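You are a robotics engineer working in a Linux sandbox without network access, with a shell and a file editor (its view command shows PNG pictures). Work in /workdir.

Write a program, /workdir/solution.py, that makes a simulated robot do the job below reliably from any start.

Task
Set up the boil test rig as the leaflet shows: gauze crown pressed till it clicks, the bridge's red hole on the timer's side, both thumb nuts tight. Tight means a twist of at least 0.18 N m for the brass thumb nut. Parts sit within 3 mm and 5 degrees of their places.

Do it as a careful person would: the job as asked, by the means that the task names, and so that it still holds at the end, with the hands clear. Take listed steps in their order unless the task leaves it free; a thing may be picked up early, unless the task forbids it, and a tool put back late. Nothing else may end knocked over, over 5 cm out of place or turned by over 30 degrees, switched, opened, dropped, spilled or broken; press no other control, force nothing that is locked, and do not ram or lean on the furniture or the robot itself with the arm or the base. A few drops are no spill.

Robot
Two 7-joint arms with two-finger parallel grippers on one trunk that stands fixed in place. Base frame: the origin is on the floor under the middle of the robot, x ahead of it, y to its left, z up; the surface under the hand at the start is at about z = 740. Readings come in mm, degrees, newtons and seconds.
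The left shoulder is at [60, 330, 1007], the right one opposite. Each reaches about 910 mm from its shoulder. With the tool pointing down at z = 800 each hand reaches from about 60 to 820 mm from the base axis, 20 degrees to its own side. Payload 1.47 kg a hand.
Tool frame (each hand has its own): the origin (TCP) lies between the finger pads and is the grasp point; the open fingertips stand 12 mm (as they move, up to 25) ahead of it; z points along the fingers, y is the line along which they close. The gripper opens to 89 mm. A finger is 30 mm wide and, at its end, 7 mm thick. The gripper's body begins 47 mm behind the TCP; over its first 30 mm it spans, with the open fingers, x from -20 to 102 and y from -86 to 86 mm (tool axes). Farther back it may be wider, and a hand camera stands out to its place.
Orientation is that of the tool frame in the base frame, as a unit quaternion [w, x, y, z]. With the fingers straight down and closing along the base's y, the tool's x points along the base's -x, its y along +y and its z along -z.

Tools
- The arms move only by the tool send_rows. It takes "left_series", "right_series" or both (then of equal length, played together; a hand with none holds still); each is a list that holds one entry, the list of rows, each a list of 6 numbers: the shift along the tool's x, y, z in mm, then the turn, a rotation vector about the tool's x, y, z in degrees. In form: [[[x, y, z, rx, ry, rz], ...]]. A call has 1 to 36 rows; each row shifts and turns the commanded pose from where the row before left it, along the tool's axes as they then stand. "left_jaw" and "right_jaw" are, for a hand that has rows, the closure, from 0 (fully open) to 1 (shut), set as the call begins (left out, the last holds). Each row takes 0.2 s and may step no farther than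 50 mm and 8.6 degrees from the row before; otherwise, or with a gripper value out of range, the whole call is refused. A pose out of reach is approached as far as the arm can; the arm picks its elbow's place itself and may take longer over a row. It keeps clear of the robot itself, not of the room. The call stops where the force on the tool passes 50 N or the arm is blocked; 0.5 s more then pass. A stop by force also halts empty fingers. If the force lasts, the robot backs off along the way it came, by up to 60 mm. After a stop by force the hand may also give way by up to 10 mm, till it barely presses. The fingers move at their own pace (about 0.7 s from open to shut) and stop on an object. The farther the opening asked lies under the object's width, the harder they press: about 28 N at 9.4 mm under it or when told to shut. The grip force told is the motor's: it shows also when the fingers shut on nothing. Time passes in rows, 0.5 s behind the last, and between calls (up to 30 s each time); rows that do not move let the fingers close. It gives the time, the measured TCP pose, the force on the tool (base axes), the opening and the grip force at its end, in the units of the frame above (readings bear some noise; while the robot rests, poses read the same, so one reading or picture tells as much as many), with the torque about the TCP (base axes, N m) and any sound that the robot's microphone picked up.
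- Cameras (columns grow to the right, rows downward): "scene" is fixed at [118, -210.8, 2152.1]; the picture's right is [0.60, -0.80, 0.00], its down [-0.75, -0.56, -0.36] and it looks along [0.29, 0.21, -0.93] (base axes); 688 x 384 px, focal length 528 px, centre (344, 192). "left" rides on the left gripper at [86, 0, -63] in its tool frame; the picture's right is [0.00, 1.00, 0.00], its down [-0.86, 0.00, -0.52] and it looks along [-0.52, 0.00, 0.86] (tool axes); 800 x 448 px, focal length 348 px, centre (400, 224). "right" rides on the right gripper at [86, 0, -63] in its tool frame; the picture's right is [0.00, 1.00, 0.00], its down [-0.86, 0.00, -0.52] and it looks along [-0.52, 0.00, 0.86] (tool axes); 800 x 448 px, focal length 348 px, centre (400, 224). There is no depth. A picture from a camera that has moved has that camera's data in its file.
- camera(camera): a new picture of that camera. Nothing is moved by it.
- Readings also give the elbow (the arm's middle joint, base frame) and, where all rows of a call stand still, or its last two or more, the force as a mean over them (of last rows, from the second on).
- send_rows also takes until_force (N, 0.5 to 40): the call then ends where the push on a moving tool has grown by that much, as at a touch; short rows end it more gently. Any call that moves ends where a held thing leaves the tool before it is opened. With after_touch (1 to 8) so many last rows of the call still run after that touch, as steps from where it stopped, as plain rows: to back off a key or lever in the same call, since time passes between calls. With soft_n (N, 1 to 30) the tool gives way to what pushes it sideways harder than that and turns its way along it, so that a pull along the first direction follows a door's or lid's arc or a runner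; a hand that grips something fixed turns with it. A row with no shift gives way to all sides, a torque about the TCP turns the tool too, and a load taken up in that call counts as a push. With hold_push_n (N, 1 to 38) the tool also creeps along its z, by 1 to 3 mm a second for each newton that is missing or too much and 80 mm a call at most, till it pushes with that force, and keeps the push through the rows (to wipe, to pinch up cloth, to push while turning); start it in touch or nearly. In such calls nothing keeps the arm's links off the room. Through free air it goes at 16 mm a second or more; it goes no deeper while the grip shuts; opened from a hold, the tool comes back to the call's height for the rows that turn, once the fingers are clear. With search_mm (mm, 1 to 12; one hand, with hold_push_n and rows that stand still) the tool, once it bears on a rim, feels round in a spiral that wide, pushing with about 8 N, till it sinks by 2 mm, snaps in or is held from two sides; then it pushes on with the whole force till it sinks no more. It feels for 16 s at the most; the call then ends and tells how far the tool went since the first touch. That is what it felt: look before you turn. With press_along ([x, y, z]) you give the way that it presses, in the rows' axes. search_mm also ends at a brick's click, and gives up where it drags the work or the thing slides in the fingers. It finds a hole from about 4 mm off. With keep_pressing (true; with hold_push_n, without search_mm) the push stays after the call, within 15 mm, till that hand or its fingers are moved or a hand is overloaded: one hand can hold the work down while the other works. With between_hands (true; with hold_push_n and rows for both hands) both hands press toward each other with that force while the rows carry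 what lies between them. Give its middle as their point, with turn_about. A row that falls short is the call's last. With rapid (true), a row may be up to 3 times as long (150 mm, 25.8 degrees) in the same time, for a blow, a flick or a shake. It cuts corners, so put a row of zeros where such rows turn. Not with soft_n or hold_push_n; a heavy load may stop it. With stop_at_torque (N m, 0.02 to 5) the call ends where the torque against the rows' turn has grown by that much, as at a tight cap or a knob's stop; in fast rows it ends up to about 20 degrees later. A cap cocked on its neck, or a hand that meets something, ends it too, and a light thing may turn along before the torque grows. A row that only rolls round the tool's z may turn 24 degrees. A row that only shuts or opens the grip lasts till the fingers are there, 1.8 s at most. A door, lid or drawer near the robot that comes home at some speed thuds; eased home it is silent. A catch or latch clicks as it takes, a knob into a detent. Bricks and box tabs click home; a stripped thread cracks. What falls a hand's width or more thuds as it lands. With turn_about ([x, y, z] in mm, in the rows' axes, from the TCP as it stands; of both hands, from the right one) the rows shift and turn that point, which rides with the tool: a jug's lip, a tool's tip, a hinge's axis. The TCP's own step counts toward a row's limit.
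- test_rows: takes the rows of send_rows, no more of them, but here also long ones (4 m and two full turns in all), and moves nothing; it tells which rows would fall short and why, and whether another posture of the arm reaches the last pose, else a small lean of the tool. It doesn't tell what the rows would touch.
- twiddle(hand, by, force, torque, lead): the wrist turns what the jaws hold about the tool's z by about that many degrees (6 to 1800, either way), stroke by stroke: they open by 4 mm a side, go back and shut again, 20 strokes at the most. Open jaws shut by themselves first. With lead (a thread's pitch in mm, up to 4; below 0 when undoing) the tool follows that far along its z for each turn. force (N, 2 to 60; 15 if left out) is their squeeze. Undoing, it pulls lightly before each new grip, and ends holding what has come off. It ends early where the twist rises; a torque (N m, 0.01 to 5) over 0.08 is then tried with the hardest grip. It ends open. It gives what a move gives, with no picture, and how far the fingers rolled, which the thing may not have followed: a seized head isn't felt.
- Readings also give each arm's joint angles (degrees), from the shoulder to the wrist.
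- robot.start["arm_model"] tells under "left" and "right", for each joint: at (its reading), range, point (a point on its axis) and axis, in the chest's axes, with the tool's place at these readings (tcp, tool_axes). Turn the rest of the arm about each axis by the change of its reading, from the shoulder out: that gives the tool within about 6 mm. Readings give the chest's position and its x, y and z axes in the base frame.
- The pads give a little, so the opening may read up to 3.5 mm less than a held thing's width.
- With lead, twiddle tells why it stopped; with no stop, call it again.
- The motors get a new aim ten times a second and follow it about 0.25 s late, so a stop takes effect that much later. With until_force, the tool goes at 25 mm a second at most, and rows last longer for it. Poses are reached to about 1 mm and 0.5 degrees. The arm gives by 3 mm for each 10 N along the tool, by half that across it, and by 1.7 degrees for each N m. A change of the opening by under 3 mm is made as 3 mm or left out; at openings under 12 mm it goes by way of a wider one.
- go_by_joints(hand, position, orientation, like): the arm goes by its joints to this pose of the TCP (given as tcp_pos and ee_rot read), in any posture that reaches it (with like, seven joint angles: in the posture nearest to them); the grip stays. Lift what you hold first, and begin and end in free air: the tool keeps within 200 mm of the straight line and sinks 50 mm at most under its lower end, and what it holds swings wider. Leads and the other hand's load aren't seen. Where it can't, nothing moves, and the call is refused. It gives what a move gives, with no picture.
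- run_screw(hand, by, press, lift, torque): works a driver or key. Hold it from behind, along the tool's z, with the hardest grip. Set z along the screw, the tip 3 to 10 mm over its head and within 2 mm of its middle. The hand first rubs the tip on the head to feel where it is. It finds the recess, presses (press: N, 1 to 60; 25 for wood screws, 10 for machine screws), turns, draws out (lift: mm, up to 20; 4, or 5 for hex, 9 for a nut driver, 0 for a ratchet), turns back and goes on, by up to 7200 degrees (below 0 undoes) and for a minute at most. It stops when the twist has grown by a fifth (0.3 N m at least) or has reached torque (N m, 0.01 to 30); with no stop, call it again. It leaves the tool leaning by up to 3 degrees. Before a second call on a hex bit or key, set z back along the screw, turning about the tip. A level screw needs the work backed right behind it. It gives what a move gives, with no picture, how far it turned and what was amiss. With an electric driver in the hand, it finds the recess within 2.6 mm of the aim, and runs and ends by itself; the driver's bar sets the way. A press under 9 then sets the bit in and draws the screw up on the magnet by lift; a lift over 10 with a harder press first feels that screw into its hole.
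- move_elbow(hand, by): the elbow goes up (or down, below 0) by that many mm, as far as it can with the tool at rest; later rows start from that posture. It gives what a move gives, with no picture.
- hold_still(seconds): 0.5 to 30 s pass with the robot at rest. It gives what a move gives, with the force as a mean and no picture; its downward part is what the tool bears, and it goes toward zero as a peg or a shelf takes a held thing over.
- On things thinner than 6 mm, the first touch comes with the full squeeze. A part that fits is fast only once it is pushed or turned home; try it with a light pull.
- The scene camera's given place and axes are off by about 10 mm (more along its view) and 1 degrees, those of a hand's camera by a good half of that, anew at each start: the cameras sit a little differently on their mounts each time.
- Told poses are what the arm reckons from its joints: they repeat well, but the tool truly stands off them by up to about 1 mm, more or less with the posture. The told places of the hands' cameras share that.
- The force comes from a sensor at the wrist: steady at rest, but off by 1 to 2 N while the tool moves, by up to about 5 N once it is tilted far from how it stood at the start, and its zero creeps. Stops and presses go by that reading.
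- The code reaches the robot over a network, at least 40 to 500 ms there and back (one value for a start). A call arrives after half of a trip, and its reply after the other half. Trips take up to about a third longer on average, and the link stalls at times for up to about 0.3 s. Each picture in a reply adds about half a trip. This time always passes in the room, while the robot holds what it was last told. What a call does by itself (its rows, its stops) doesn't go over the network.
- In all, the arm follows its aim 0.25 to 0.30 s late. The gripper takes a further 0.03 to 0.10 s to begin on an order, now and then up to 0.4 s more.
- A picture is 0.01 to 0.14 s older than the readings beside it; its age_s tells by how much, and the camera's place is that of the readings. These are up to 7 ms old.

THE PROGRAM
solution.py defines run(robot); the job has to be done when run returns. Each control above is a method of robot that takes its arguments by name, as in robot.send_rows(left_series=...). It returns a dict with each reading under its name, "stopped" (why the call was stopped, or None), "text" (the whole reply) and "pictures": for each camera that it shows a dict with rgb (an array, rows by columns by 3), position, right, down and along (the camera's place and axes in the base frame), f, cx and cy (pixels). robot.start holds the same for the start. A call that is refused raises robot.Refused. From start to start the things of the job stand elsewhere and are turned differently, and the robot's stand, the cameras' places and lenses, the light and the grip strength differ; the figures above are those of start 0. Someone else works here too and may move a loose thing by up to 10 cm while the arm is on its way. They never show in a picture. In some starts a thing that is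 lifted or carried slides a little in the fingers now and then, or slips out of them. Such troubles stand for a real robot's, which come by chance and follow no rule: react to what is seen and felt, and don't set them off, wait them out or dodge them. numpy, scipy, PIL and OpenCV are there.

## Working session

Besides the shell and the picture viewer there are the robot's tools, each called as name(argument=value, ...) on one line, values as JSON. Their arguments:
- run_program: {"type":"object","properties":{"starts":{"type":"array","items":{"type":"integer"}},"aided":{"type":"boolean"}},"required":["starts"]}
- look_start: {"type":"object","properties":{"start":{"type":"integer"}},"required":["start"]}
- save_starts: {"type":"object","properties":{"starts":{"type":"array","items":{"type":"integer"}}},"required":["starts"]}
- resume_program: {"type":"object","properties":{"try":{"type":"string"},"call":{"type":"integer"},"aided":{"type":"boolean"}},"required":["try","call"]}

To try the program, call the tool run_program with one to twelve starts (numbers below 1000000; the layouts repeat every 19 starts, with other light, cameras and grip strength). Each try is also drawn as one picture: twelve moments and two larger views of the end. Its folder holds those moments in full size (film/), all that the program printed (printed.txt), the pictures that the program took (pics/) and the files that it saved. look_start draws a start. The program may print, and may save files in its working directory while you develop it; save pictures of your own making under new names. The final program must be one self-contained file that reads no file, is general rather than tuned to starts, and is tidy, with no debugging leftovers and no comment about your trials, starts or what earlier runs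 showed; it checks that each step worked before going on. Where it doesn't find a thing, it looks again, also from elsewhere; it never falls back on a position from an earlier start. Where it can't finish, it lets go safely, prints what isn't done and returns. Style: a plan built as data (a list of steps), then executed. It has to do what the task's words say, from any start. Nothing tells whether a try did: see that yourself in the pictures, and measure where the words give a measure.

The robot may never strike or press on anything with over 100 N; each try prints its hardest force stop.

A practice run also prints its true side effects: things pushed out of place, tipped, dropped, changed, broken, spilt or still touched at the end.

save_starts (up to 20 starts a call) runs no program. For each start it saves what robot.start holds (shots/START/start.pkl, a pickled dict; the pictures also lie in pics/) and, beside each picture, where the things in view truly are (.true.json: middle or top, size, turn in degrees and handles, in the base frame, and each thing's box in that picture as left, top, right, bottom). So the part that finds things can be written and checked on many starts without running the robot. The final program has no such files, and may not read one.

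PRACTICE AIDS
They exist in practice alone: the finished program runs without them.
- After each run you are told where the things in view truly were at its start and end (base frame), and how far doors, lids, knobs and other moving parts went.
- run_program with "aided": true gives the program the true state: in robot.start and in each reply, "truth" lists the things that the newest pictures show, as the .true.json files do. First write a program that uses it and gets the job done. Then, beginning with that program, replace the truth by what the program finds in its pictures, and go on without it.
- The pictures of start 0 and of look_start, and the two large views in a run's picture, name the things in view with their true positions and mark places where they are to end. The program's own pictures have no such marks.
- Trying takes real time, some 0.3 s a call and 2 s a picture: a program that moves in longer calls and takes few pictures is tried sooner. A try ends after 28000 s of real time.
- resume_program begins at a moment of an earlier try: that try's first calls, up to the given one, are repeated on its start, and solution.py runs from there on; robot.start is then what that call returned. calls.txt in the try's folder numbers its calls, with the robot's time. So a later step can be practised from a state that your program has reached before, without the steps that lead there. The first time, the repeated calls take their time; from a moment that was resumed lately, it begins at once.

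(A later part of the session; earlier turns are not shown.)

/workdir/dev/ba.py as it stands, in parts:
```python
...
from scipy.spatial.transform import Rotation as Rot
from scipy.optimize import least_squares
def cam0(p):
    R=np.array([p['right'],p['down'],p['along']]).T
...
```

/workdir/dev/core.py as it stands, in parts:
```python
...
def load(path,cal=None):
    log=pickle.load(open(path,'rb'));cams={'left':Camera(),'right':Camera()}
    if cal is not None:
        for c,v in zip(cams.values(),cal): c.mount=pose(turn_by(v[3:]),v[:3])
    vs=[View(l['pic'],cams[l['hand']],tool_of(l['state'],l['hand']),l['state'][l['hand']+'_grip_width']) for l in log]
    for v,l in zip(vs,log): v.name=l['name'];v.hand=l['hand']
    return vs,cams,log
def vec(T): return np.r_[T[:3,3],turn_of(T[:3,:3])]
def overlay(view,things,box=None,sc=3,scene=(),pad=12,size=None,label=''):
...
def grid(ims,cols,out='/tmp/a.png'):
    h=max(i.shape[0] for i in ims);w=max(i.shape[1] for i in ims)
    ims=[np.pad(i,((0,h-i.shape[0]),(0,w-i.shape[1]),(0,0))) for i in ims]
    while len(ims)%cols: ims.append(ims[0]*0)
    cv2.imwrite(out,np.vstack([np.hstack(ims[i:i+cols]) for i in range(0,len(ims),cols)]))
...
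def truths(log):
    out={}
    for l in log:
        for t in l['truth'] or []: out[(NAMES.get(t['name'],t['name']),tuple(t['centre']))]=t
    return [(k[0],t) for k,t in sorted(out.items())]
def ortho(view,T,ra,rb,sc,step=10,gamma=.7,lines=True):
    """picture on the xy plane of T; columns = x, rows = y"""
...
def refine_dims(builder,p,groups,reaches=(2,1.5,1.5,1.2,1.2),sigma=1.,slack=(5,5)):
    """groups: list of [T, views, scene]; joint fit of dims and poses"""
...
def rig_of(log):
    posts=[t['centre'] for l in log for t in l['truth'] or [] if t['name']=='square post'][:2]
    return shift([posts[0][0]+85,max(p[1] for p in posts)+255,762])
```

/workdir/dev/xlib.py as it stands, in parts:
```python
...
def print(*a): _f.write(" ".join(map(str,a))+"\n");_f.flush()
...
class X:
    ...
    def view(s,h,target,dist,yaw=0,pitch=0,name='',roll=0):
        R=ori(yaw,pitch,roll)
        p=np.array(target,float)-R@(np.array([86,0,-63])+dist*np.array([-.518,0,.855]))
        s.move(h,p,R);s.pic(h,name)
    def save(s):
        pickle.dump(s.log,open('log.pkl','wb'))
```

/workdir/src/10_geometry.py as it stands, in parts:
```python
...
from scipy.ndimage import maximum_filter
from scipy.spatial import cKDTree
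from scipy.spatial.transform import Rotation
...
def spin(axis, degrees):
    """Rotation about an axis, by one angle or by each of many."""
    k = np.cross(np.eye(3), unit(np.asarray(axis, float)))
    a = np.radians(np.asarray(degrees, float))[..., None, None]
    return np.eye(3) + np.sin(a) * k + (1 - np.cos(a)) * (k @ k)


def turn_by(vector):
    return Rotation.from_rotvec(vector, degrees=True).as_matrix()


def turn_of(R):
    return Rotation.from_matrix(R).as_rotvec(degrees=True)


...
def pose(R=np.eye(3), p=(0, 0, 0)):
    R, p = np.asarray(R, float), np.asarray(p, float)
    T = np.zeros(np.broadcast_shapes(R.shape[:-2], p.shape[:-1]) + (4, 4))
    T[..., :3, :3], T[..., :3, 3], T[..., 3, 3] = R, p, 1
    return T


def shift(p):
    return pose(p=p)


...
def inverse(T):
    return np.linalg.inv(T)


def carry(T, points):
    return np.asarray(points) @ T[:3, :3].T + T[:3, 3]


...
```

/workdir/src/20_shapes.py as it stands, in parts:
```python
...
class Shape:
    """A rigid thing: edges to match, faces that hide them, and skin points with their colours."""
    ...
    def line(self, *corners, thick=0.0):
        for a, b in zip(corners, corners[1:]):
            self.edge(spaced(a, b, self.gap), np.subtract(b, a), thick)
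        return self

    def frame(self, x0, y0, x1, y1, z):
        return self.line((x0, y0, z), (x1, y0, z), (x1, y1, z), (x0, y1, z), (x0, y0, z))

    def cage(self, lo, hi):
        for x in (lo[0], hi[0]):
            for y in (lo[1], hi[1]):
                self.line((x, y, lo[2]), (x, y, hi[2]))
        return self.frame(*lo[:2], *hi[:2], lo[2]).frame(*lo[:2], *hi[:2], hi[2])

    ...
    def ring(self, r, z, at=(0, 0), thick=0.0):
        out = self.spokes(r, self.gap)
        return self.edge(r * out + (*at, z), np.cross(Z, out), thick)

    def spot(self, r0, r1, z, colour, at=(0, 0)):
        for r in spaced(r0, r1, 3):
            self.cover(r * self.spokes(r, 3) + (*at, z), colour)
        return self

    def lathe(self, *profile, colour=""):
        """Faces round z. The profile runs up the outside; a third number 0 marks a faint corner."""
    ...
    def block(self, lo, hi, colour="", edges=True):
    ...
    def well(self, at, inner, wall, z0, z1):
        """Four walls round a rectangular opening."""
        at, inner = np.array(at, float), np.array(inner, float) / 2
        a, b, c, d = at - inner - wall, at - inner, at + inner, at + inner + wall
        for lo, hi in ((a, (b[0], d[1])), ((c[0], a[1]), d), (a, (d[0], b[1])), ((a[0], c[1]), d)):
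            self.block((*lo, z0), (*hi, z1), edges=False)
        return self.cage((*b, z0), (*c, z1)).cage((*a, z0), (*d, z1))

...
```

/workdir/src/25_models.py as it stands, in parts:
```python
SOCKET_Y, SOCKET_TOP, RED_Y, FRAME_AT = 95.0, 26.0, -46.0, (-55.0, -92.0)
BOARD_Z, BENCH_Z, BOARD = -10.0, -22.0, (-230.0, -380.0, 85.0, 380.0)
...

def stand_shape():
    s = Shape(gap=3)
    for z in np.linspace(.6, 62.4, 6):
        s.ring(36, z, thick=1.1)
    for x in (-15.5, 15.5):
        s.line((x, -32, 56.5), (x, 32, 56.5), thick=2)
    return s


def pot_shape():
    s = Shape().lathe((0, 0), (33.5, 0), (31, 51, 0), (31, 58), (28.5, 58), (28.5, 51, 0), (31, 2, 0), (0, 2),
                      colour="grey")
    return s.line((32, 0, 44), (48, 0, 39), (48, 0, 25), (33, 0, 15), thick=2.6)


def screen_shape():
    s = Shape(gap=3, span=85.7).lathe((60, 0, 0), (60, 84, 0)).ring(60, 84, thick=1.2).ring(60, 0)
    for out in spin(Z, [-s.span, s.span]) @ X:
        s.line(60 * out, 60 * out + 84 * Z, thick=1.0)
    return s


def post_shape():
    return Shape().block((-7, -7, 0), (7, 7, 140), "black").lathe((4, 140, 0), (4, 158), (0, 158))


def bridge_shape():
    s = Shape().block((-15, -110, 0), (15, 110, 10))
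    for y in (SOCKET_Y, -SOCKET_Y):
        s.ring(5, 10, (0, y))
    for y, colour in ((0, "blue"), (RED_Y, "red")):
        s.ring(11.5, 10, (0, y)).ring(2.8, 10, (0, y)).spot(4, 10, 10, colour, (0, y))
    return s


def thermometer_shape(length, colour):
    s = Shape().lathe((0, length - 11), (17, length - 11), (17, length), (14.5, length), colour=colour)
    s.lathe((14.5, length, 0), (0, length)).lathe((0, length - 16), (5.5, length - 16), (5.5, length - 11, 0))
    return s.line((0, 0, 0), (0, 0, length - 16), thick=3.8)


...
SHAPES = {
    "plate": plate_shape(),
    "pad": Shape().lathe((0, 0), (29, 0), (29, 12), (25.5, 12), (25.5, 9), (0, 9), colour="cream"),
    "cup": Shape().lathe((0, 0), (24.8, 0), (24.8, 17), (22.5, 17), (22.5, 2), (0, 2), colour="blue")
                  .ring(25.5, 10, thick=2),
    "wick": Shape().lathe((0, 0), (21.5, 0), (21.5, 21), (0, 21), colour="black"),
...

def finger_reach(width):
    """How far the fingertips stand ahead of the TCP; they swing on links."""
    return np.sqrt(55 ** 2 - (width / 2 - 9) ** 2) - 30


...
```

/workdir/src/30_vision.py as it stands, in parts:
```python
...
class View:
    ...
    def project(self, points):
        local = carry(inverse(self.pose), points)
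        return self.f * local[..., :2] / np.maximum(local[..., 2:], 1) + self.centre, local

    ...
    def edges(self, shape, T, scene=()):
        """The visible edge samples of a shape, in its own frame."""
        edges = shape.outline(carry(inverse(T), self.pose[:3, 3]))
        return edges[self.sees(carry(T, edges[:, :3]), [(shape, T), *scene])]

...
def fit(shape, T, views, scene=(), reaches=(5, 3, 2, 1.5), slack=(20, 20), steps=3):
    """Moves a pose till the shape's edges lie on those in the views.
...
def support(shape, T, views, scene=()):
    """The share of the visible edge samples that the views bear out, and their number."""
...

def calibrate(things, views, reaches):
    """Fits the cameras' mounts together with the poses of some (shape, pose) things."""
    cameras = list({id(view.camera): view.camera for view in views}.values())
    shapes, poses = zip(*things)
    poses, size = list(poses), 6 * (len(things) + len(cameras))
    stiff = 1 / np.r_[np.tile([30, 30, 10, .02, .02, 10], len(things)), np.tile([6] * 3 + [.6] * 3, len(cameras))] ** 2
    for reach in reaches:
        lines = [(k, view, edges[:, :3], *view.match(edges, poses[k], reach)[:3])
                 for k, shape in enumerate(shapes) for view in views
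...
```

```bash
cd /workdir && python3 - <<'E'
s=open('src/25_models.py').read()
a=s.index('SOCKET_Y,');b=s.index('def stand_shape')
s='''SOCKET_Y, RED_Y, FRAME_AT = 95.0, -46.0, (-53.0, -90.0)
BOARD_Z, BENCH_Z, BOARD = -10.0, -22.0, (-230.0, -380.0, 85.0, 380.0)


def plate_shape():
    """The base plate. Its frame is the rig's: z = 0 on its face, the timer's side towards -y."""
    s = Shape(gap=3).block((-74.6, -119.6, -10), (74.6, 119.6, 0), "steel", edges=False).frame(-74.6, -119.6, 74.6, 119.6, 0)
    for r0, r1, h in ((30, 33.45, 3.35), (55.05, 57.05, 6.15), (62.25, 64.65, 6.15)):
        s.lathe((r1, 0), (r1, h), (r0, h), (r0, 0))
    for y in (SOCKET_Y, -SOCKET_Y):
        s.block((-11.1, y - 11.1, 0), (11.1, y + 11.1, 25.7), edges=False).frame(-7.2, y - 7.2, 7.2, y + 7.2, 25.8)
        s.cage((-11.1, y - 11.1, 0), (11.1, y + 11.1, 28))
    return s.well(FRAME_AT, (31.7, 45.7), 2.65, 0, 4.85)


'''+s[b:]
open('src/25_models.py','w').write(s)
s=open('src/30_vision.py').read()
s=s[:s.index('def calibrate')]+'''def calibrate(views, sightings, height=None):
    """Finds a camera's mount, and the plate's pose, from where the plate appeared in each view."""
    camera, points = views[0].camera, SHAPES["plate"].edges[::25, :3]
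    pixels = [view.project(carry(T, points))[0] for view, T in zip(views, sightings)]
    shown = [((uv > 0) & (uv < view.size)).all(1) for view, uv in zip(views, pixels)]

    def adopt(x):
        camera.mount = pose(turn_by(x[3:6]), x[:3])
        return pose(spin(Z, x[9]), (x[6], x[7], x[8] if height is None else height))

    def errors(x):
        world = carry(adopt(x), points)
        misses = [(view.project(world)[0] - uv)[mask].ravel() / 5 for view, uv, mask in zip(views, pixels, shown)]
        return np.concatenate(misses + [x[:3] / 20, x[3:6] / 2])

    first = np.r_[np.zeros(6), sightings[0][:3, 3], turn_of(sightings[0][:3, :3])[2]]
    return adopt(least_squares(errors, least_squares(errors, first).x, loss="cauchy", f_scale=.2).x)
'''
open('src/30_vision.py','w').write(s)
s=open('src/10_geometry.py').read()
s=s.replace("from scipy.spatial import cKDTree","from scipy.optimize import least_squares\nfrom scipy.spatial import cKDTree")
open('src/10_geometry.py','w').write(s)
E
cat >> dev/core.py <<'E'
def percal(vs,C,names,height=762,hands=('left','right'),report=False):
    sh=SHAPES['plate'];out=[]
    for h in hands:
        pv=[v for v in vs if v.hand==h and v.name in names]
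        for it in range(2):
            Ts=[max((fit(sh,shift(d)@C,[v],reaches=(3,2,1.5),slack=(2,.3)) for d in([0,0,0],[1.5,0,0],[-1.5,0,0],[0,1.5,0],[0,-1.5,0])[:5 if it==0 else 1]),key=lambda T:support(sh,T,[v])) for v in pv]
            sup=[support(sh,T,[v])[0] for v,T in zip(pv,Ts)]
            C1=calibrate(pv,Ts,height)
            if it==0:C=C1
        if report: print(h,vec(C1),vec(pv[0].camera.mount),np.array(sup),np.array([support(sh,C1,[v])[0] for v in pv]))
        out.append(vec(pv[0].camera.mount))
    return np.array(out)
E
cat > /tmp/v.py <<'E'
exec(open('dev/core.py').read())
for s in (9,13,8):
  for names in (('low',),('high',),('low','high')):
    vs,cams,log=load(f'runs/009_start{s}/log.pkl',np.load(f'dev/cal_s{s}.npy'));C=rig_of(log);print(s,names)
    percal(vs,C,names,report=True)
  vs,cams,log=load(f'survey/{s}.pkl',np.load(f'dev/cal_s{s}.npy'));print('survey');percal(vs,C,('plate',),report=True)
E
python3 /tmp/v.py
```

```text
9 ('low',)
left [564.34 -99.75 762.     0.     0.     0.54] [ 1.52  0.22 -8.53  0.15  0.19  0.01] [0.68 0.63 0.64 0.68] [0.66 0.62 0.59 0.63]
right [ 563.13 -100.1   762.      0.      0.    -14.22] [20.52 -0.21  2.48 -0.47 -6.99 12.69] [0.4  0.38 0.44 0.58] [0.34 0.34 0.38 0.39]
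9 ('high',)
left [564.34 -99.62 762.     0.     0.     0.28] [ 2.18  1.01 -8.7   0.26  0.04  0.18] [0.68 0.66 0.72 0.72] [0.64 0.65 0.72 0.7 ]
right [ 563.17 -100.73  762.      0.      0.      0.27] [-0.3  -1.54  2.39 -0.21  0.08 -0.09] [0.6  0.63 0.62 0.57] [0.59 0.62 0.61 0.56]
9 ('low', 'high')
left [564.34 -99.7  762.     0.     0.     0.5 ] [ 1.45  0.01 -8.52  0.08  0.22  0.04] [0.68 0.66 0.72 0.72 0.68 0.63 0.64 0.68] [0.62 0.64 0.69 0.7  0.67 0.62 0.59 0.62]
right [ 563.18 -100.51  762.      0.      0.      9.08] [-13.66  -1.63   2.83  -0.38   4.71  -7.56] [0.6  0.63 0.61 0.5  0.4  0.48 0.62 0.58] [0.58 0.63 0.53 0.48 0.28 0.48 0.51 0.55]
survey
left [564.35 -99.77 762.     0.     0.     0.34] [ 1.29  1.02 -9.06  0.28  0.16  0.19] [0.61 0.7  0.69 0.66] [0.6  0.69 0.68 0.64]
right [ 562.93 -100.42  762.      0.      0.     -0.12] [-0.08 -2.15  2.34 -0.36 -0.01  0.31] [0.53 0.67 0.58 0.57] [0.52 0.64 0.56 0.55]
13 ('low',)
left [615.75  50.03 762.     0.     0.     0.08] [ 1.95  0.84 -5.44  0.09  0.14 -0.11] [0.62 0.56 0.57 0.62] [0.59 0.55 0.54 0.59]
right [616.7   49.4  762.     0.     0.     0.02] [-6.14  2.26 -3.39  0.24  0.06 -0.1 ] [0.55 0.55 0.62 0.62] [0.52 0.52 0.58 0.57]
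13 ('high',)
left [615.95  50.14 762.     0.     0.     0.1 ] [ 2.24  1.18 -5.65  0.11  0.05 -0.13] [0.61 0.6  0.64 0.65] [0.58 0.58 0.63 0.64]
right [616.68  49.51 762.     0.     0.    -0.14] [-5.63  2.32 -3.35  0.23 -0.12  0.08] [0.61 0.65 0.65 0.59] [0.59 0.64 0.63 0.57]
13 ('low', 'high')
left [615.81  50.08 762.     0.     0.     4.45] [-4.55  0.79 -5.38  0.03  2.32 -3.87] [0.61 0.6  0.64 0.65 0.62 0.56 0.57 0.62] [0.59 0.56 0.63 0.62 0.59 0.55 0.55 0.56]
right [616.72  49.46 762.     0.     0.     1.47] [-5.91  2.17 -3.39  0.21 -0.01 -0.11] [0.45 0.53 0.59 0.5  0.43 0.45 0.49 0.45] [0.43 0.52 0.53 0.46 0.43 0.43 0.44 0.43]
survey
left [615.89  49.92 762.     0.     0.     0.15] [ 1.26  1.46 -5.73  0.17  0.25 -0.14] [0.54 0.66 0.62 0.59] [0.5  0.65 0.6  0.58]
right [616.62  49.29 762.     0.     0.     0.04] [-6.13  2.05 -3.55  0.19  0.02 -0.08] [0.54 0.68 0.64 0.59] [0.52 0.66 0.62 0.59]
8 ('low',)
left [564.75  -0.44 762.     0.     0.    -1.08] [ 0.99 -0.08 12.41  0.05  0.11  0.54] [0.61 0.56 0.59 0.6 ] [0.52 0.5  0.52 0.58]
right [564.66  -1.13 762.     0.     0.    -0.87] [ 1.14  1.54 11.64  0.31 -0.01  0.64] [0.54 0.54 0.63 0.45] [0.49 0.5  0.48 0.49]
8 ('high',)
left [564.9  -0.8 762.    0.    0.   -0.5] [-0.15  0.73 12.48  0.17  0.45  0.05] [0.62 0.63 0.67 0.68] [0.59 0.58 0.61 0.67]
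right [564.91  -1.25 762.     0.     0.    -0.17] [ 0.81  1.5  11.65  0.25  0.11  0.24] [0.62 0.67 0.67 0.6 ] [0.6  0.64 0.65 0.58]
8 ('low', 'high')
left [564.79  -0.55 762.     0.     0.    -0.49] [ 0.29 -0.42 12.44 -0.08  0.37  0.  ] [0.62 0.62 0.67 0.68 0.61 0.56 0.59 0.6 ] [0.58 0.62 0.55 0.62 0.52 0.47 0.53 0.56]
right [564.75  -1.15 762.     0.     0.    -0.07] [ 0.68  1.24 11.71  0.21  0.18  0.12] [0.62 0.67 0.67 0.6  0.55 0.55 0.63 0.59] [0.58 0.62 0.62 0.6  0.52 0.49 0.5  0.53]
survey
left [564.94  -0.74 762.     0.     0.    -0.5 ] [ 0.62  1.42 11.92  0.3   0.43  0.09] [0.56 0.66 0.65 0.61] [0.53 0.64 0.63 0.58]
right [564.86  -1.31 762.     0.     0.    -0.03] [ 0.32  1.47 11.71  0.25  0.24  0.13] [0.55 0.68 0.63 0.61] [0.53 0.65 0.63 0.6 ]
```

```bash
cd /workdir && python3 - <<'E'
s=open('src/30_vision.py').read()
s=s.replace("[mask].ravel() / 5 for","[mask].ravel() / 4 for").replace("[x[:3] / 20, x[3:6] / 2]","[x[:3] / 6, x[3:6] / .4]")
s=s.replace("""adopt(least_squares(errors, least_squares(errors, first).x, loss="cauchy", f_scale=.2).x)""","adopt(least_squares(errors, first).x)")
open('src/30_vision.py','w').write(s)
s=open('dev/core.py').read()
s=s.replace("out.append(vec(pv[0].camera.mount))","out.append(np.r_[vec(pv[0].camera.mount),vec(C1)])")
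s+='''
def rigload(path,cal):
    """views in the rig frame"""
    cal=np.load(cal);vs,cams,log=load(path,cal[:,:6])
    for v in vs:
        c=cal[int(v.hand=='right'),6:];B=inverse(pose(turn_by(c[3:]),c[:3]));v.told=B@v.told;v.tool=B@v.tool
    C=rig_of(log)[:3,3];tr=[(n,dict(t,centre=np.array(t['centre'])-C)) for n,t in truths(log)]
    return vs,tr
def survey(s): return rigload(f'survey/{s}.pkl',f'dev/rig_s{s}.npy')
'''
open('dev/core.py','w').write(s)
E
cat > /tmp/v.py <<'E'
exec(open('dev/core.py').read())
for s in range(19):
  vs,cams,log=load(f'survey/{s}.pkl',np.load(f'dev/cal_s{s}.npy'));C=rig_of(log);c=percal(vs,C,('plate','first'));np.save(f'dev/rig_s{s}.npy',c)
  vs,tr=survey(s)
  print(s,(c[:,6:8]-C[:2,3]).ravel(),c[:,11],np.array([support(SHAPES['plate'],np.eye(4),[v])[0] for v in vs]))
E
python3 /tmp/v.py
```

```text
0 [ 0.36 -1.14  0.45 -1.67] [-0.17 -0.02] [0.64 0.62 0.54 0.67 0.6  0.58 0.57 0.41 0.72 0.59 0.54 0.62 0.69 0.7  0.68 0.55 0.63 0.69 0.55 0.6 ]
1 [ 0.44 -0.25  0.32 -1.6 ] [0.   0.07] [0.64 0.64 0.62 0.74 0.67 0.66 0.52 0.5  0.55 0.48 0.64 0.61 0.7  0.68 0.7  0.65 0.73 0.81 0.6  0.61]
2 [-0.76 -0.32 -0.77 -0.76] [ 0.26 -0.05] [0.59 0.66 0.64 0.74 0.7  0.67 0.62 0.63 0.78 0.56 0.6  0.55 0.67 0.67 0.6  0.58 0.49 0.42 0.42 0.4 ]
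3 [-0.12 -0.79 -0.32 -1.58] [-0.07  0.02] [0.51 0.61 0.52 0.64 0.59 0.57 0.55 0.51 0.63 0.53 0.53 0.44 0.56 0.54 0.49 0.5  0.4  0.38 0.39 0.47]
4 [-0.36  1.51  1.07  2.69] [0.06 0.09] [0.6  0.5  0.41 0.49 0.48 0.42 0.44 0.34 0.51 0.34 0.43 0.57 0.66 0.66 0.6  0.6  0.52 0.79 0.58 0.57]
5 [-0.09 -0.02 -1.11 -0.35] [0.05 0.1 ] [0.61 0.46 0.45 0.54 0.5  0.45 0.43 0.44 0.5  0.42 0.42 0.58 0.66 0.65 0.63 0.63 0.6  0.77 0.57 0.58]
6 [ 0.61 -0.54 -0.95 -1.57] [ 0.   -0.16] [0.6  0.6  0.55 0.71 0.68 0.52 0.45 0.44 0.63 0.45 0.5  0.56 0.68 0.65 0.58 0.56 0.51 0.67 0.55 0.52]
7 [ 0.11  0.84  0.97 -0.64] [0.32 0.17] [0.47 0.61 0.57 0.65 0.62 0.58 0.45 0.35 0.29 0.44 0.49 0.43 0.55 0.51 0.46 0.4  0.39 0.5  0.33 0.4 ]
8 [-0.05 -0.76 -0.17 -1.34] [0.01 0.1 ] [0.56 0.55 0.51 0.65 0.63 0.6  0.52 0.45 0.47 0.5  0.51 0.53 0.62 0.62 0.57 0.54 0.43 0.76 0.54 0.46]
9 [-0.64  0.25 -2.11 -0.44] [ 0.15 -0.05] [0.62 0.54 0.51 0.65 0.56 0.54 0.51 0.45 0.69 0.41 0.49 0.6  0.68 0.68 0.64 0.6  0.65 0.7  0.56 0.59]
10 [ 0.33 -0.74  1.33 -0.95] [0.27 0.04] [0.46 0.57 0.49 0.62 0.56 0.52 0.49 0.49 0.58 0.44 0.46 0.42 0.53 0.49 0.45 0.47 0.43 0.43 0.32 0.3 ]
11 [-0.9   0.67 -0.61  0.9 ] [0.32 0.04] [0.46 0.52 0.46 0.56 0.53 0.46 0.49 0.31 0.44 0.42 0.47 0.38 0.5  0.45 0.44 0.42 0.29 0.24 0.3  0.31]
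12 [-0.72  0.62 -0.59  2.24] [0.07 0.15] [0.62 0.6  0.56 0.68 0.63 0.6  0.53 0.4  0.41 0.4  0.54 0.61 0.69 0.7  0.64 0.59 0.72 0.75 0.52 0.62]
13 [ 0.88 -0.06  1.63 -0.7 ] [-0.01 -0.02] [0.54 0.58 0.52 0.65 0.61 0.59 0.5  0.49 0.68 0.54 0.53 0.5  0.64 0.6  0.58 0.54 0.59 0.62 0.54 0.51]
14 [-0.95 -0.66  0.44 -1.87] [ 0.11 -0.19] [0.54 0.58 0.53 0.66 0.57 0.59 0.51 0.43 0.48 0.44 0.46 0.52 0.63 0.61 0.54 0.55 0.52 0.76 0.4  0.48]
15 [-0.93 -0.39 -2.2   0.3 ] [ 0.11 -0.13] [0.6  0.55 0.51 0.65 0.61 0.54 0.47 0.51 0.6  0.4  0.43 0.53 0.64 0.69 0.65 0.53 0.59 0.81 0.49 0.42]
16 [-0.67  0.06 -2.31  0.  ] [-0.   0.1] [0.6  0.59 0.56 0.66 0.61 0.55 0.49 0.4  0.63 0.52 0.55 0.59 0.68 0.68 0.64 0.61 0.67 0.64 0.59 0.57]
17 [0.34 1.58 0.02 2.  ] [-0.02 -0.13] [0.59 0.59 0.53 0.69 0.62 0.57 0.52 0.43 0.65 0.46 0.53 0.58 0.66 0.67 0.62 0.57 0.52 0.56 0.52 0.52]
18 [-0.13  1.24  0.62  1.49] [-0.01 -0.1 ] [0.59 0.59 0.52 0.61 0.59 0.53 0.46 0.41 0.66 0.5  0.46 0.55 0.66 0.66 0.62 0.62 0.61 0.76 0.56 0.55]
```

```bash
cd /workdir && cat >> dev/core.py <<'E'
def true_pose(n,t):
    """pose of an upright part from truth"""
    R=spin(Z,t['yaw']+90);m=SHAPES[n].middle
    return pose(R,t['centre']-R@m)
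def best_fit(sh,Ts,views,scene=(),**kw): return max((fit(sh,T,views,scene,**kw) for T in Ts),key=lambda T:support(sh,T,views,scene)[0])
E
cat > /tmp/v.py <<'E'
exec(open('dev/core.py').read())
vs,tr=rigload('runs/003_start0/log.pkl','dev/rig_s0.npy');ims=[]
for n,t in tr:
    V=[v for v in vs if v.name==n]
    if V and t['tilt']==0:
        sh=SHAPES[n];T0=true_pose(n,t);T=best_fit(sh,[T0],V,slack=(3,3,.5,.3,.3,5));print(n,vec(T),vec(T0),support(sh,T,V))
        ims+=[overlay(v,[(sh,T)],size=400,label=n) for v in V]
grid(ims,4)
E
python3 /tmp/v.py
```

```text
crown [-59.14 243.18  -9.31  -0.07   0.12 -33.81] [-59. 243. -10.   0.   0. -33.] (np.float64(0.5539814387801548), 281)
lid [-217.1  -345.87  -10.15   -0.18   -0.3   138.15] [-216.99 -346.01  -10.      0.      0.    133.  ] (np.float64(0.6191616076611214), 339)
nut [-223.83   -9.07  -10.52   -0.     -0.07  -50.98] [-224.02   -8.97  -10.5     0.      0.    -51.  ] (np.float64(0.5581133833398766), 190)
nut [-185.18   79.88  -10.22    0.03   -0.02 -135.01] [-184.97   80.03  -10.5    -0.     -0.   -135.  ] (np.float64(0.6196395985953985), 183)
pot [-194.43 -221.04   -9.2    -0.07   -0.34  -15.63] [-194.02 -221.12  -10.      0.      0.    -15.  ] (np.float64(0.42764591131902385), 500)
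stand [-49.33 339.19  -9.83   0.48   0.13 165.96] [-48.98 339.    -9.5    0.     0.   165.  ] (np.float64(0.568909856934045), 984)
timer [-185.07 -107.3   -10.61    0.04    0.08   42.44] [-185. -107.  -10.    0.    0.   43.] (np.float64(0.43934034757586676), 309)
wick [-162.79  360.09  -10.27    0.08   -0.01  -82.16] [-162.    360.03   -9.5     0.      0.    -83.  ] (np.float64(0.7405255279425873), 217)
```

View /tmp/a.png

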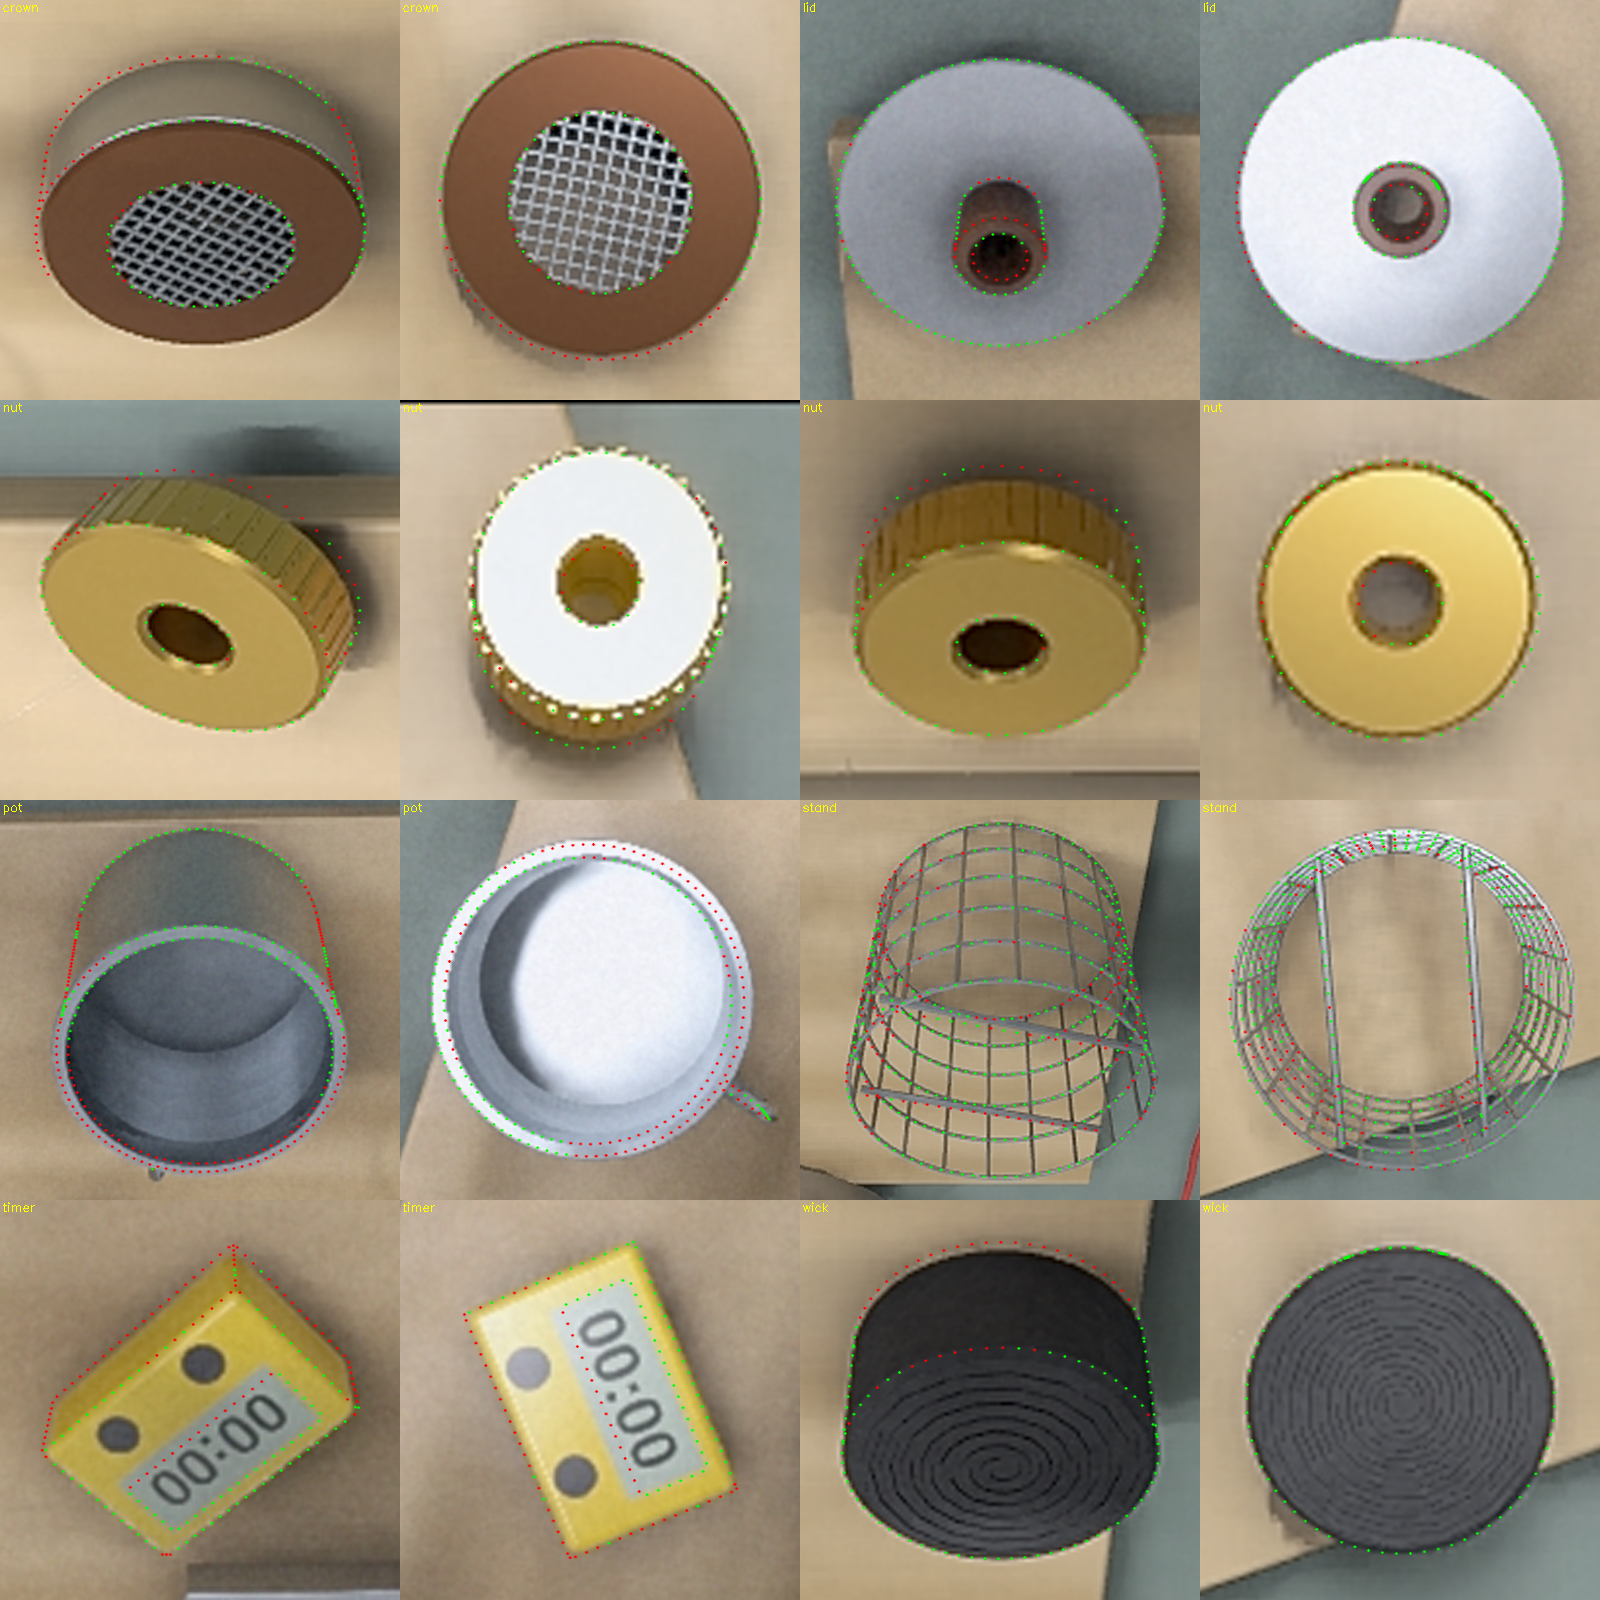

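```bash
cd /workdir && cat > dev/dims.py <<'E'
exec(open('dev/core.py').read())
def timer(a,b,h,z0,d0,d1,dy,bx,by,br):
    s=Shape().block((-a,-b,z0),(a,b,h),"yellow").frame(d0,-dy,d1,dy,18)
    return s.ring(br,18,(bx,by)).ring(br,18,(bx,-by))
def bridge(a,b,h,hr,hy,dr,ry,tr):
    s = Shape().block((-a, -b, 0), (a, b, h))
    for y in (hy, -hy): s.ring(hr, h, (0, y))
    for y in (0, ry): s.ring(dr, h, (0, y)).ring(tr, h, (0, y))
    return s
def screen(r,h,span,t,e):
    s = Shape(gap=3, span=span).lathe((r, 0, 0), (r, h, 0)).ring(r, h, thick=1.2).ring(r, e)
    for out in spin(Z, [-s.span, s.span]) @ X: s.line(r * out, r * out + h * Z, thick=1.0)
    return s
def stand(r,z0,z1,x,z):
    s = Shape(gap=3)
    for k in np.linspace(z0,z1, 6): s.ring(r, k, thick=1.1)
    for k in (-x,x): s.line((k, -32, z), (k, 32, z), thick=2)
    return s
def therm(L):
    return lambda r,ri,h0,h1,cr,c0: Shape().lathe((0, L-h0), (r, L-h0), (r, L-h1), (ri, L-h1),(0,L-h1)).lathe((0, L-c0), (cr, L-c0), (cr, L-h0, 0)).line((0, 0, 0), (0, 0, L-16), thick=3.8)
B={'pad':(lambda r,rb,zb,h,ri,d:Shape().lathe((0,zb),(rb,zb),(r,h),(ri,h),(ri,d),(0,d)),dict(r=29,rb=29,zb=.5,h=12,ri=25.5,d=9)),
'cup':(lambda r,h,ri,d,br,bz,zb:Shape().lathe((0,zb),(r,zb),(r,h),(ri,h),(ri,d),(0,d)).ring(br,bz,thick=2),dict(r=24.8,h=17,ri=22.5,d=2,br=25.5,bz=10,zb=0)),
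'wick':(lambda r,h,zb:Shape().lathe((0,zb),(r,zb),(r,h),(0,h)),dict(r=21.5,h=21,zb=1)),
'crown':(lambda r,h,g,zb,rt:Shape().lathe((r,zb),(rt,h),(g,h),(0,h)),dict(r=26.3,rt=26.3,h=16,g=15,zb=0)),
'stand':(stand,dict(r=36,z0=.6,z1=62.4,x=15.5,z=56.5)),
'pot':(lambda rb,zb,r,h,ri,hx,hz0,hz1,hz2,hz3:Shape().lathe((0,zb),(rb,zb),(r,51,0),(r,h),(ri,h),(ri,51,0),(31,2,0),(0,2)).line((32,0,hz0),(hx,0,hz1),(hx,0,hz2),(33,0,hz3),thick=2.6),dict(rb=33.5,zb=0,r=31.3,h=58,ri=28.5,hx=48,hz0=44,hz1=39,hz2=25,hz3=15)),
'lid':(lambda r,z,k0,k1,h,ki:Shape().lathe((0,0),(28,0),(28,6,0),(r,6,0),(r,z),(k0,z),(k1,h),(ki,h),(ki,0,0)),dict(r=32,z=8,k0=8,k1=8.3,h=24,ki=5.5)),
'screen':(screen,dict(r=60,h=84,span=85.7,t=1,e=0)),
'post':(lambda a,h,r,H:Shape().block((-a,-a,18),(a,a,h)).lathe((r,h,0),(r,H),(0,H)),dict(a=7,h=140,r=4,H=158)),
'bridge':(bridge,dict(a=15,b=110,h=10,hr=5,hy=95,dr=11.5,ry=-46,tr=2.8)),
'nut':(lambda r,rt,zb,h,ri:Shape().lathe((0,zb),(r,zb),(rt,h),(ri,h),(ri,0,0)),dict(r=15,rt=14.8,zb=5.5,h=15,ri=4.5)),
'blue':(therm(94),dict(r=17,ri=14.5,h0=11,h1=0,cr=5.5,c0=16)),
'red':(therm(116),dict(r=17,ri=14.5,h0=11,h1=0,cr=5.5,c0=16)),
'timer':(timer,dict(a=14.6,b=21.6,h=17.6,z0=.5,d0=-2,d1=12,dy=17,bx=-8.5,by=9,br=3.3))}
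G={n:[] for n in B}
def add(vs,tr,names):
    for n,t in tr:
        if n in B and t['tilt']<=1 and t['foot_top_z'][0]==752:
            V=[v for v in vs if v.name in names and v.hand==('left' if t['centre'][1]>20 else 'right') and np.linalg.norm(v.pose[:3,3]-t['centre'])<420]
            T=true_pose(n,t);T[2,3]=-10;sh=B[n][0](**B[n][1])
            if len(V)<2: continue
            T=fit(sh,T,V,slack=(3,3,.03,.02,.02,3))
            if support(sh,T,V)[0]>.3: G[n].append([T,V,()])
add(*rigload('runs/003_start0/log.pkl','dev/rig_s0.npy'),list(B)+['posts','therm'])
for s in (0,1,2,3,6,8,9,12,13,14,15,16,17): add(*survey(s),('board',))
for n,(b,p) in B.items():
    if sys.argv[1:] and n not in sys.argv: continue
    print(n,len(G[n]),end=' ');refine_dims(b,p,G[n],reaches=(2,2,2,1.5,1.5,1.5,1.2,1.2),slack=(2,2,.002,.002,.002,2),sigma=.4)
E
time python3 dev/dims.py
```

```text
pad 10 support 0.710 {'r': 28.86, 'rb': 28.34, 'zb': -0.27, 'h': 12.0, 'ri': 25.52, 'd': 8.21}
cup 10 support 0.637 {'r': 23.86, 'h': 15.84, 'ri': 23.5, 'd': 1.24, 'br': 24.92, 'bz': 10.74, 'zb': 0.57}
wick 6 support 0.799 {'r': 21.52, 'h': 20.52, 'zb': 1.65}
crown 12 support 0.682 {'r': 26.22, 'rt': 26.2, 'h': 15.95, 'g': 15.01, 'zb': 0.65}
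stand 14 support 0.571 {'r': 35.59, 'z0': 1.16, 'z1': 62.92, 'x': 15.97, 'z': 56.31}
pot 11 support 0.674 {'rb': 33.52, 'zb': 0.21, 'r': 31.69, 'h': 58.83, 'ri': 28.9, 'hx': 47.58, 'hz0': 44.02, 'hz1': 38.93, 'hz2': 25.12, 'hz3': 15.05}
lid 14 support 0.790 {'r': 31.68, 'z': 8.08, 'k0': 7.61, 'k1': 8.46, 'h': 24.44, 'ki': 5.52}
screen 14 support 0.582 {'r': 59.54, 'h': 84.24, 'span': 86.15, 't': 1.0, 'e': -0.27}
post 28 support 0.648 {'a': 6.71, 'h': 140.24, 'r': 3.95, 'H': 156.94}
bridge 14 support 0.807 {'a': 14.87, 'b': 110.11, 'h': 9.64, 'hr': 4.74, 'hy': 95.16, 'dr': 11.68, 'ry': -46.99, 'tr': 2.32}
nut 15 support 0.689 {'r': 15.03, 'rt': 14.49, 'zb': 5.9, 'h': 15.15, 'ri': 4.5}
blue 3 support 0.641 {'r': 16.84, 'ri': 14.27, 'h0': 10.48, 'h1': -0.34, 'cr': 5.5, 'c0': 16.0}
red 9 support 0.630 {'r': 16.74, 'ri': 14.24, 'h0': 10.35, 'h1': -0.29, 'cr': 5.5, 'c0': 16.0}
timer 13 support 0.683 {'a': 14.46, 'b': 21.47, 'h': 17.49, 'z0': 0.92, 'd0': -2.59, 'd1': 11.51, 'dy': 16.96, 'bx': -8.94, 'by': 9.65, 'br': 3.27}
real	0m26.441s
user	0m25.834s
sys	0m0.772s
```

```bash
cd /workdir && python3 - <<'E'
s=open('src/25_models.py').read()
a=s.index('def stand_shape');b=s.index('def finger_reach')
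s=s[:a]+'''def stand_shape():
    s = Shape(gap=3)
    for z in np.linspace(.8, 62.6, 6):
        s.ring(35.7, z, thick=1.1)
    for x in (-16, 16):
        s.line((x, -32, 56.2), (x, 32, 56.2), thick=2)
    return s


def pot_shape():
    s = Shape().lathe((0, 0), (33.5, 0), (31.4, 51, 0), (31.6, 58.4), (28.8, 58.4), (28.8, 51, 0), (31, 3, 0), (0, 3),
                      colour="steel")
    return s.line((32, 0, 44), (47.6, 0, 39), (47.6, 0, 25), (33, 0, 15), thick=2.6)


def screen_shape():
    s = Shape(gap=3, span=86.1).lathe((59.6, 0), (59.6, 84, 0), colour="tin").ring(59.6, 84, thick=1.2)
    for out in spin(Z, [-s.span, s.span]) @ X:
        s.line(59.6 * out, 59.6 * out + 84 * Z, thick=1.0)
    return s


def post_shape():
    return Shape().block((-6.8, -6.8, 0), (6.8, 6.8, 140), "black").lathe((4, 140, 0), (4, 157), (0, 157))


def bridge_shape():
    s = Shape().block((-14.9, -110, 0), (14.9, 110, 9.8))
    for y in (SOCKET_Y, -SOCKET_Y):
        s.ring(4.75, 9.8, (0, y))
    for y, colour in ((0, "blue"), (RED_Y, "red")):
        s.ring(11.7, 9.8, (0, y)).ring(2.4, 9.8, (0, y)).spot(4, 10, 9.8, colour, (0, y))
    return s


def thermometer_shape(length, colour):
    s = Shape().lathe((0, length - 10.6), (16.8, length - 10.6), (16.8, length), (14.25, length), colour=colour)
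    s.lathe((14.25, length, 0), (0, length), colour="white")
    s.lathe((0, length - 16), (5.5, length - 16), (5.5, length - 10.6, 0))
    return s.line((0, 0, 0), (0, 0, length - 16), thick=3.8)


def timer_shape():
    s = Shape().block((-14.5, -21.5, .7), (14.5, 21.5, 17.5), "yellow").frame(-2.6, -17, 11.5, 17, 18)
    return s.ring(3.3, 18, (-9, 9.65)).ring(3.3, 18, (-9, -9.65))


SHAPES = {
    "plate": plate_shape(),
    "pad": Shape().lathe((0, 0), (28.4, 0), (28.9, 12), (25.5, 12), (25.5, 8.2), (0, 8.2), colour="cream"),
    "cup": Shape().lathe((0, .3), (24.2, .3), (24.2, 16.3), (22.8, 16.3), (22.8, 1.5), (0, 1.5), colour="blue")
                  .ring(25.2, 10.5, thick=2),
    "wick": Shape().lathe((0, 0), (20, 0, 0), (21.5, 1.5), (21.5, 20.6), (0, 20.6), colour="black"),
    "crown": Shape().lathe((26.3, .4), (26.3, 16, 0)).lathe((26.3, 16), (15, 16), colour="brown")
                    .lathe((15, 16, 0), (0, 16)),
    "stand": stand_shape(),
    "pot": pot_shape(),
    "lid": Shape().lathe((0, 0), (28, 0), (28, 6, 0), (31.7, 6, 0), (31.7, 8), (7.8, 8, 0), colour="steel")
                  .lathe((7.8, 8), (8.5, 24.2), (5.5, 24.2), (4, 0, 0), colour="brown"),
    "screen": screen_shape(),
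    "post": post_shape(),
    "bridge": bridge_shape(),
    "nut": Shape().lathe((4.5, 0, 0), (8, 0), (8, 5.9, 0), (15, 5.9), (14.6, 15), (4.5, 15), (4.5, 0, 0), colour="brass"),
    "blue": thermometer_shape(94, "blue"),
    "red": thermometer_shape(116, "red"),
    "timer": timer_shape(),
}


'''+s[b:]
s=s.replace("95.0, -46.0","95.0, -47.0")
open('src/25_models.py','w').write(s)
E
cat > /tmp/v.py <<'E'
exec(open('dev/core.py').read())
vs,tr=rigload('runs/004_start2/log.pkl','dev/rig_s2.npy');ims=[]
for n,k in (('pad','pad'),('cup','cup'),('crown','crown'),('stand','stand'),('lid','lid'),('pot','pot'),('red','therm'),('post','post')):
    a,=[v for v in vs if v.name==k+' in'];b,=[v for v in vs if v.name==k+' up'];sh=SHAPES[n]
    t=min([t for m,t in tr if m==n and t['foot_top_z'][0]<756],key=lambda t:np.linalg.norm(t['centre'][:2]-a.tool[:2,3]))
    T0=true_pose(n,t);T0=b.tool@inverse(a.tool)@T0;T=best_fit(sh,[shift(d)@T0 for d in (0*X,2*X,-2*X,2*Y,-2*Y,2*Z,-2*Z)],[b],reaches=(7,5,3,2,1.5),slack=(2,2));print(n,vec(inverse(b.tool)@T)[:3],vec(inverse(b.tool)@T0)[:3],T[:3,2],support(sh,T,[b]))
    ims+=[overlay(b,[(sh,T)],(230,150,570,448),1.17,label=n)]
grid(ims,4)
E
python3 /tmp/v.py
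```

```text
pad [-0.83  0.1  25.5 ] [ 0.78  1.33 26.29] [0.01 0.   1.  ] (np.float64(0.5392635859114412), 258)
cup [-0.16  0.62 28.35] [ 1.04  1.2  29.9 ] [ 0. -0.  1.] (np.float64(0.4458769099080833), 271)
crown [ 0.48 -0.95 28.86] [ 2.38  0.11 30.5 ] [-0.01 -0.    1.  ] (np.float64(0.5983108535729066), 173)
stand [-0.51 -0.61 60.84] [ 2.42  0.51 61.1 ] [-0.    0.01  1.  ] (np.float64(0.42982959109926916), 482)
lid [ 0.63 -0.9  38.06] [-0.1  -1.13 37.7 ] [-0.   -0.01  1.  ] (np.float64(0.5995665456378135), 132)
pot [ 7.16 -1.14 58.63] [ 6.6  -1.42 59.01] [-0.01 -0.01  1.  ] (np.float64(0.559695674855643), 280)
red [ -1.67  -1.41 129.09] [  1.59  -0.66 128.9 ] [-0.02 -0.01  1.  ] (np.float64(0.555936249059106), 155)
post [ -0.21  -2.   143.82] [  1.49  -1.57 142.1 ] [-0.01 -0.    1.  ] (np.float64(0.783775212447163), 171)
```

View /tmp/a.png

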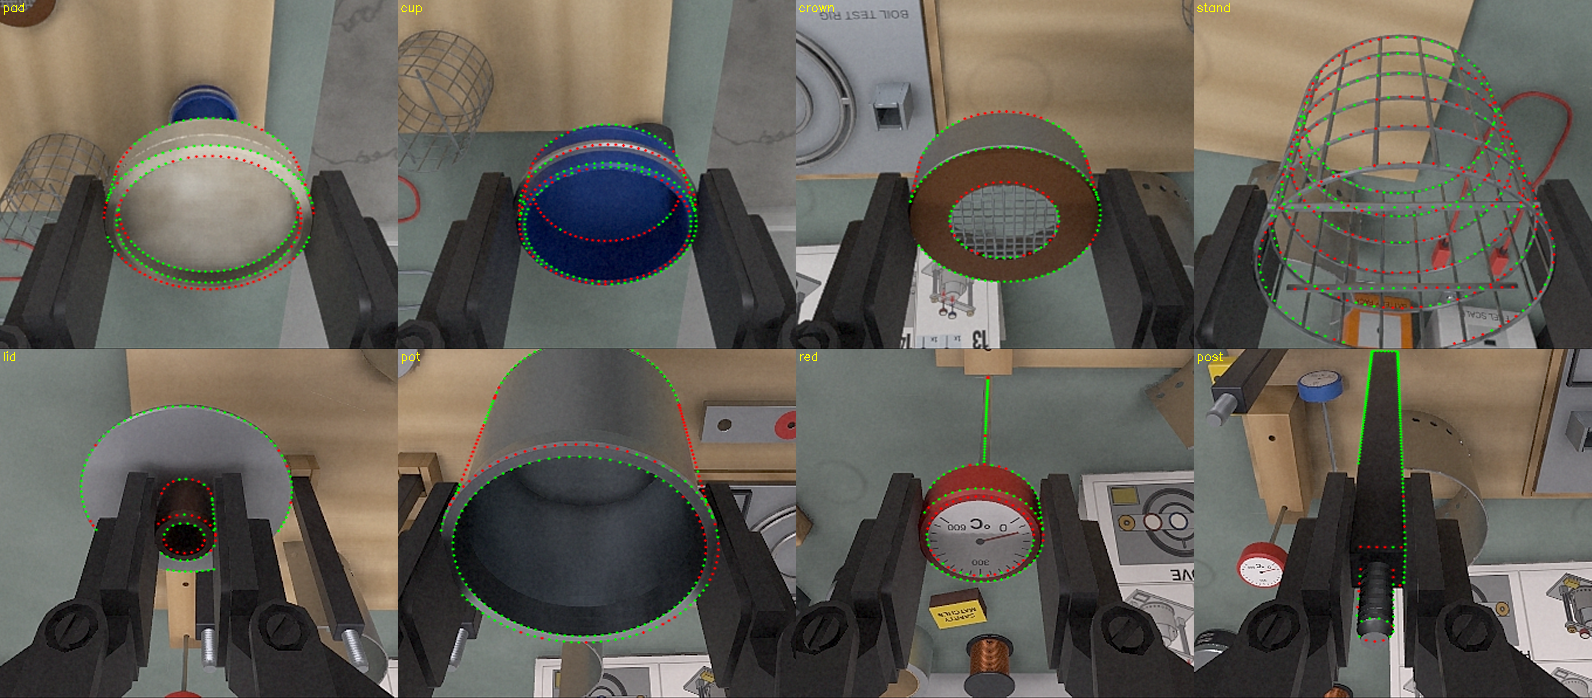

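```bash
cd /workdir && cat > /tmp/v.py <<'E'
exec(open('dev/core.py').read())
vs,tr=survey(13)
c=percal(load('runs/009_start13/log.pkl',np.load('dev/cal_s13.npy'))[0],shift([615,50,762]),('low','high','first'));np.save('/tmp/c.npy',c)
ws,_=rigload('runs/009_start13/log.pkl','/tmp/c.npy')
I=lambda v,T,a,b,sc:ortho(v,T,a,b,sc)
ims=[I(ws[18],shift([0,0,-10]),(-130,120),(-380,-220),3.2),I(ws[19],shift([0,0,-10]),(-130,120),(-380,-220),3.2),
I(ws[19],pose(np.c_[X,-Z,Y],[0,-328,0]),(-130,120),(-100,30),3.2),I(ws[18],pose(np.c_[Y,-Z,-X],[-97,0,0]),(-420,-170),(-100,30),3.2),
I(vs[7],shift([0,0,-10]),(-300,-50),(-400,-280),3.2),I(vs[17],shift([0,0,-10]),(-100,150),(280,400),3.2)]
grid(ims,2)
P={}
for s in range(19):
    log=pickle.load(open(f'survey/{s}.pkl','rb'));C=rig_of(log)[:3,3]
    for n,t in truths(log): P.setdefault(n,[]).append(t['centre']-C)
for n,p in P.items(): print(n,len(p),np.min(p,0),np.max(p,0))
E
python3 /tmp/v.py
```

```text
blue 19 [ -67. -419.   -5.] [  31. -226.   37.]
bridge 19 [-130.    0.   -5.] [-117.   28.   -5.]
crown 19 [-246.   33.   -7.] [-32. 398.  -2.]
cup 19 [-246.   61.   -7.] [ -1. 400.  -2.]
lid 19 [-225. -367.    2.] [-153. -281.    2.]
nut 29 [-248. -243.  -15.] [-18. 264.  -3.]
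pad 19 [-241.  124.   -7.] [ -1. 367.  -4.]
post 38 [ -85. -325.   69.] [ -85. -255.   69.]
pot 19 [-251. -401.   14.] [-120. -137.   20.]
red 19 [-210. -383.   -8.] [  85. -257.   48.]
screen 38 [  14. -255.    6.] [151. 306.  32.]
stand 19 [-231.  198.   17.] [-26. 402.  22.]
timer 19 [-246. -392.   -6.] [-33. -48.  -1.]
wick 19 [-244.  113.   -6.] [-10. 401.   1.]
test rig base 2 [0. 0. 9.] [0. 0. 9.]
```

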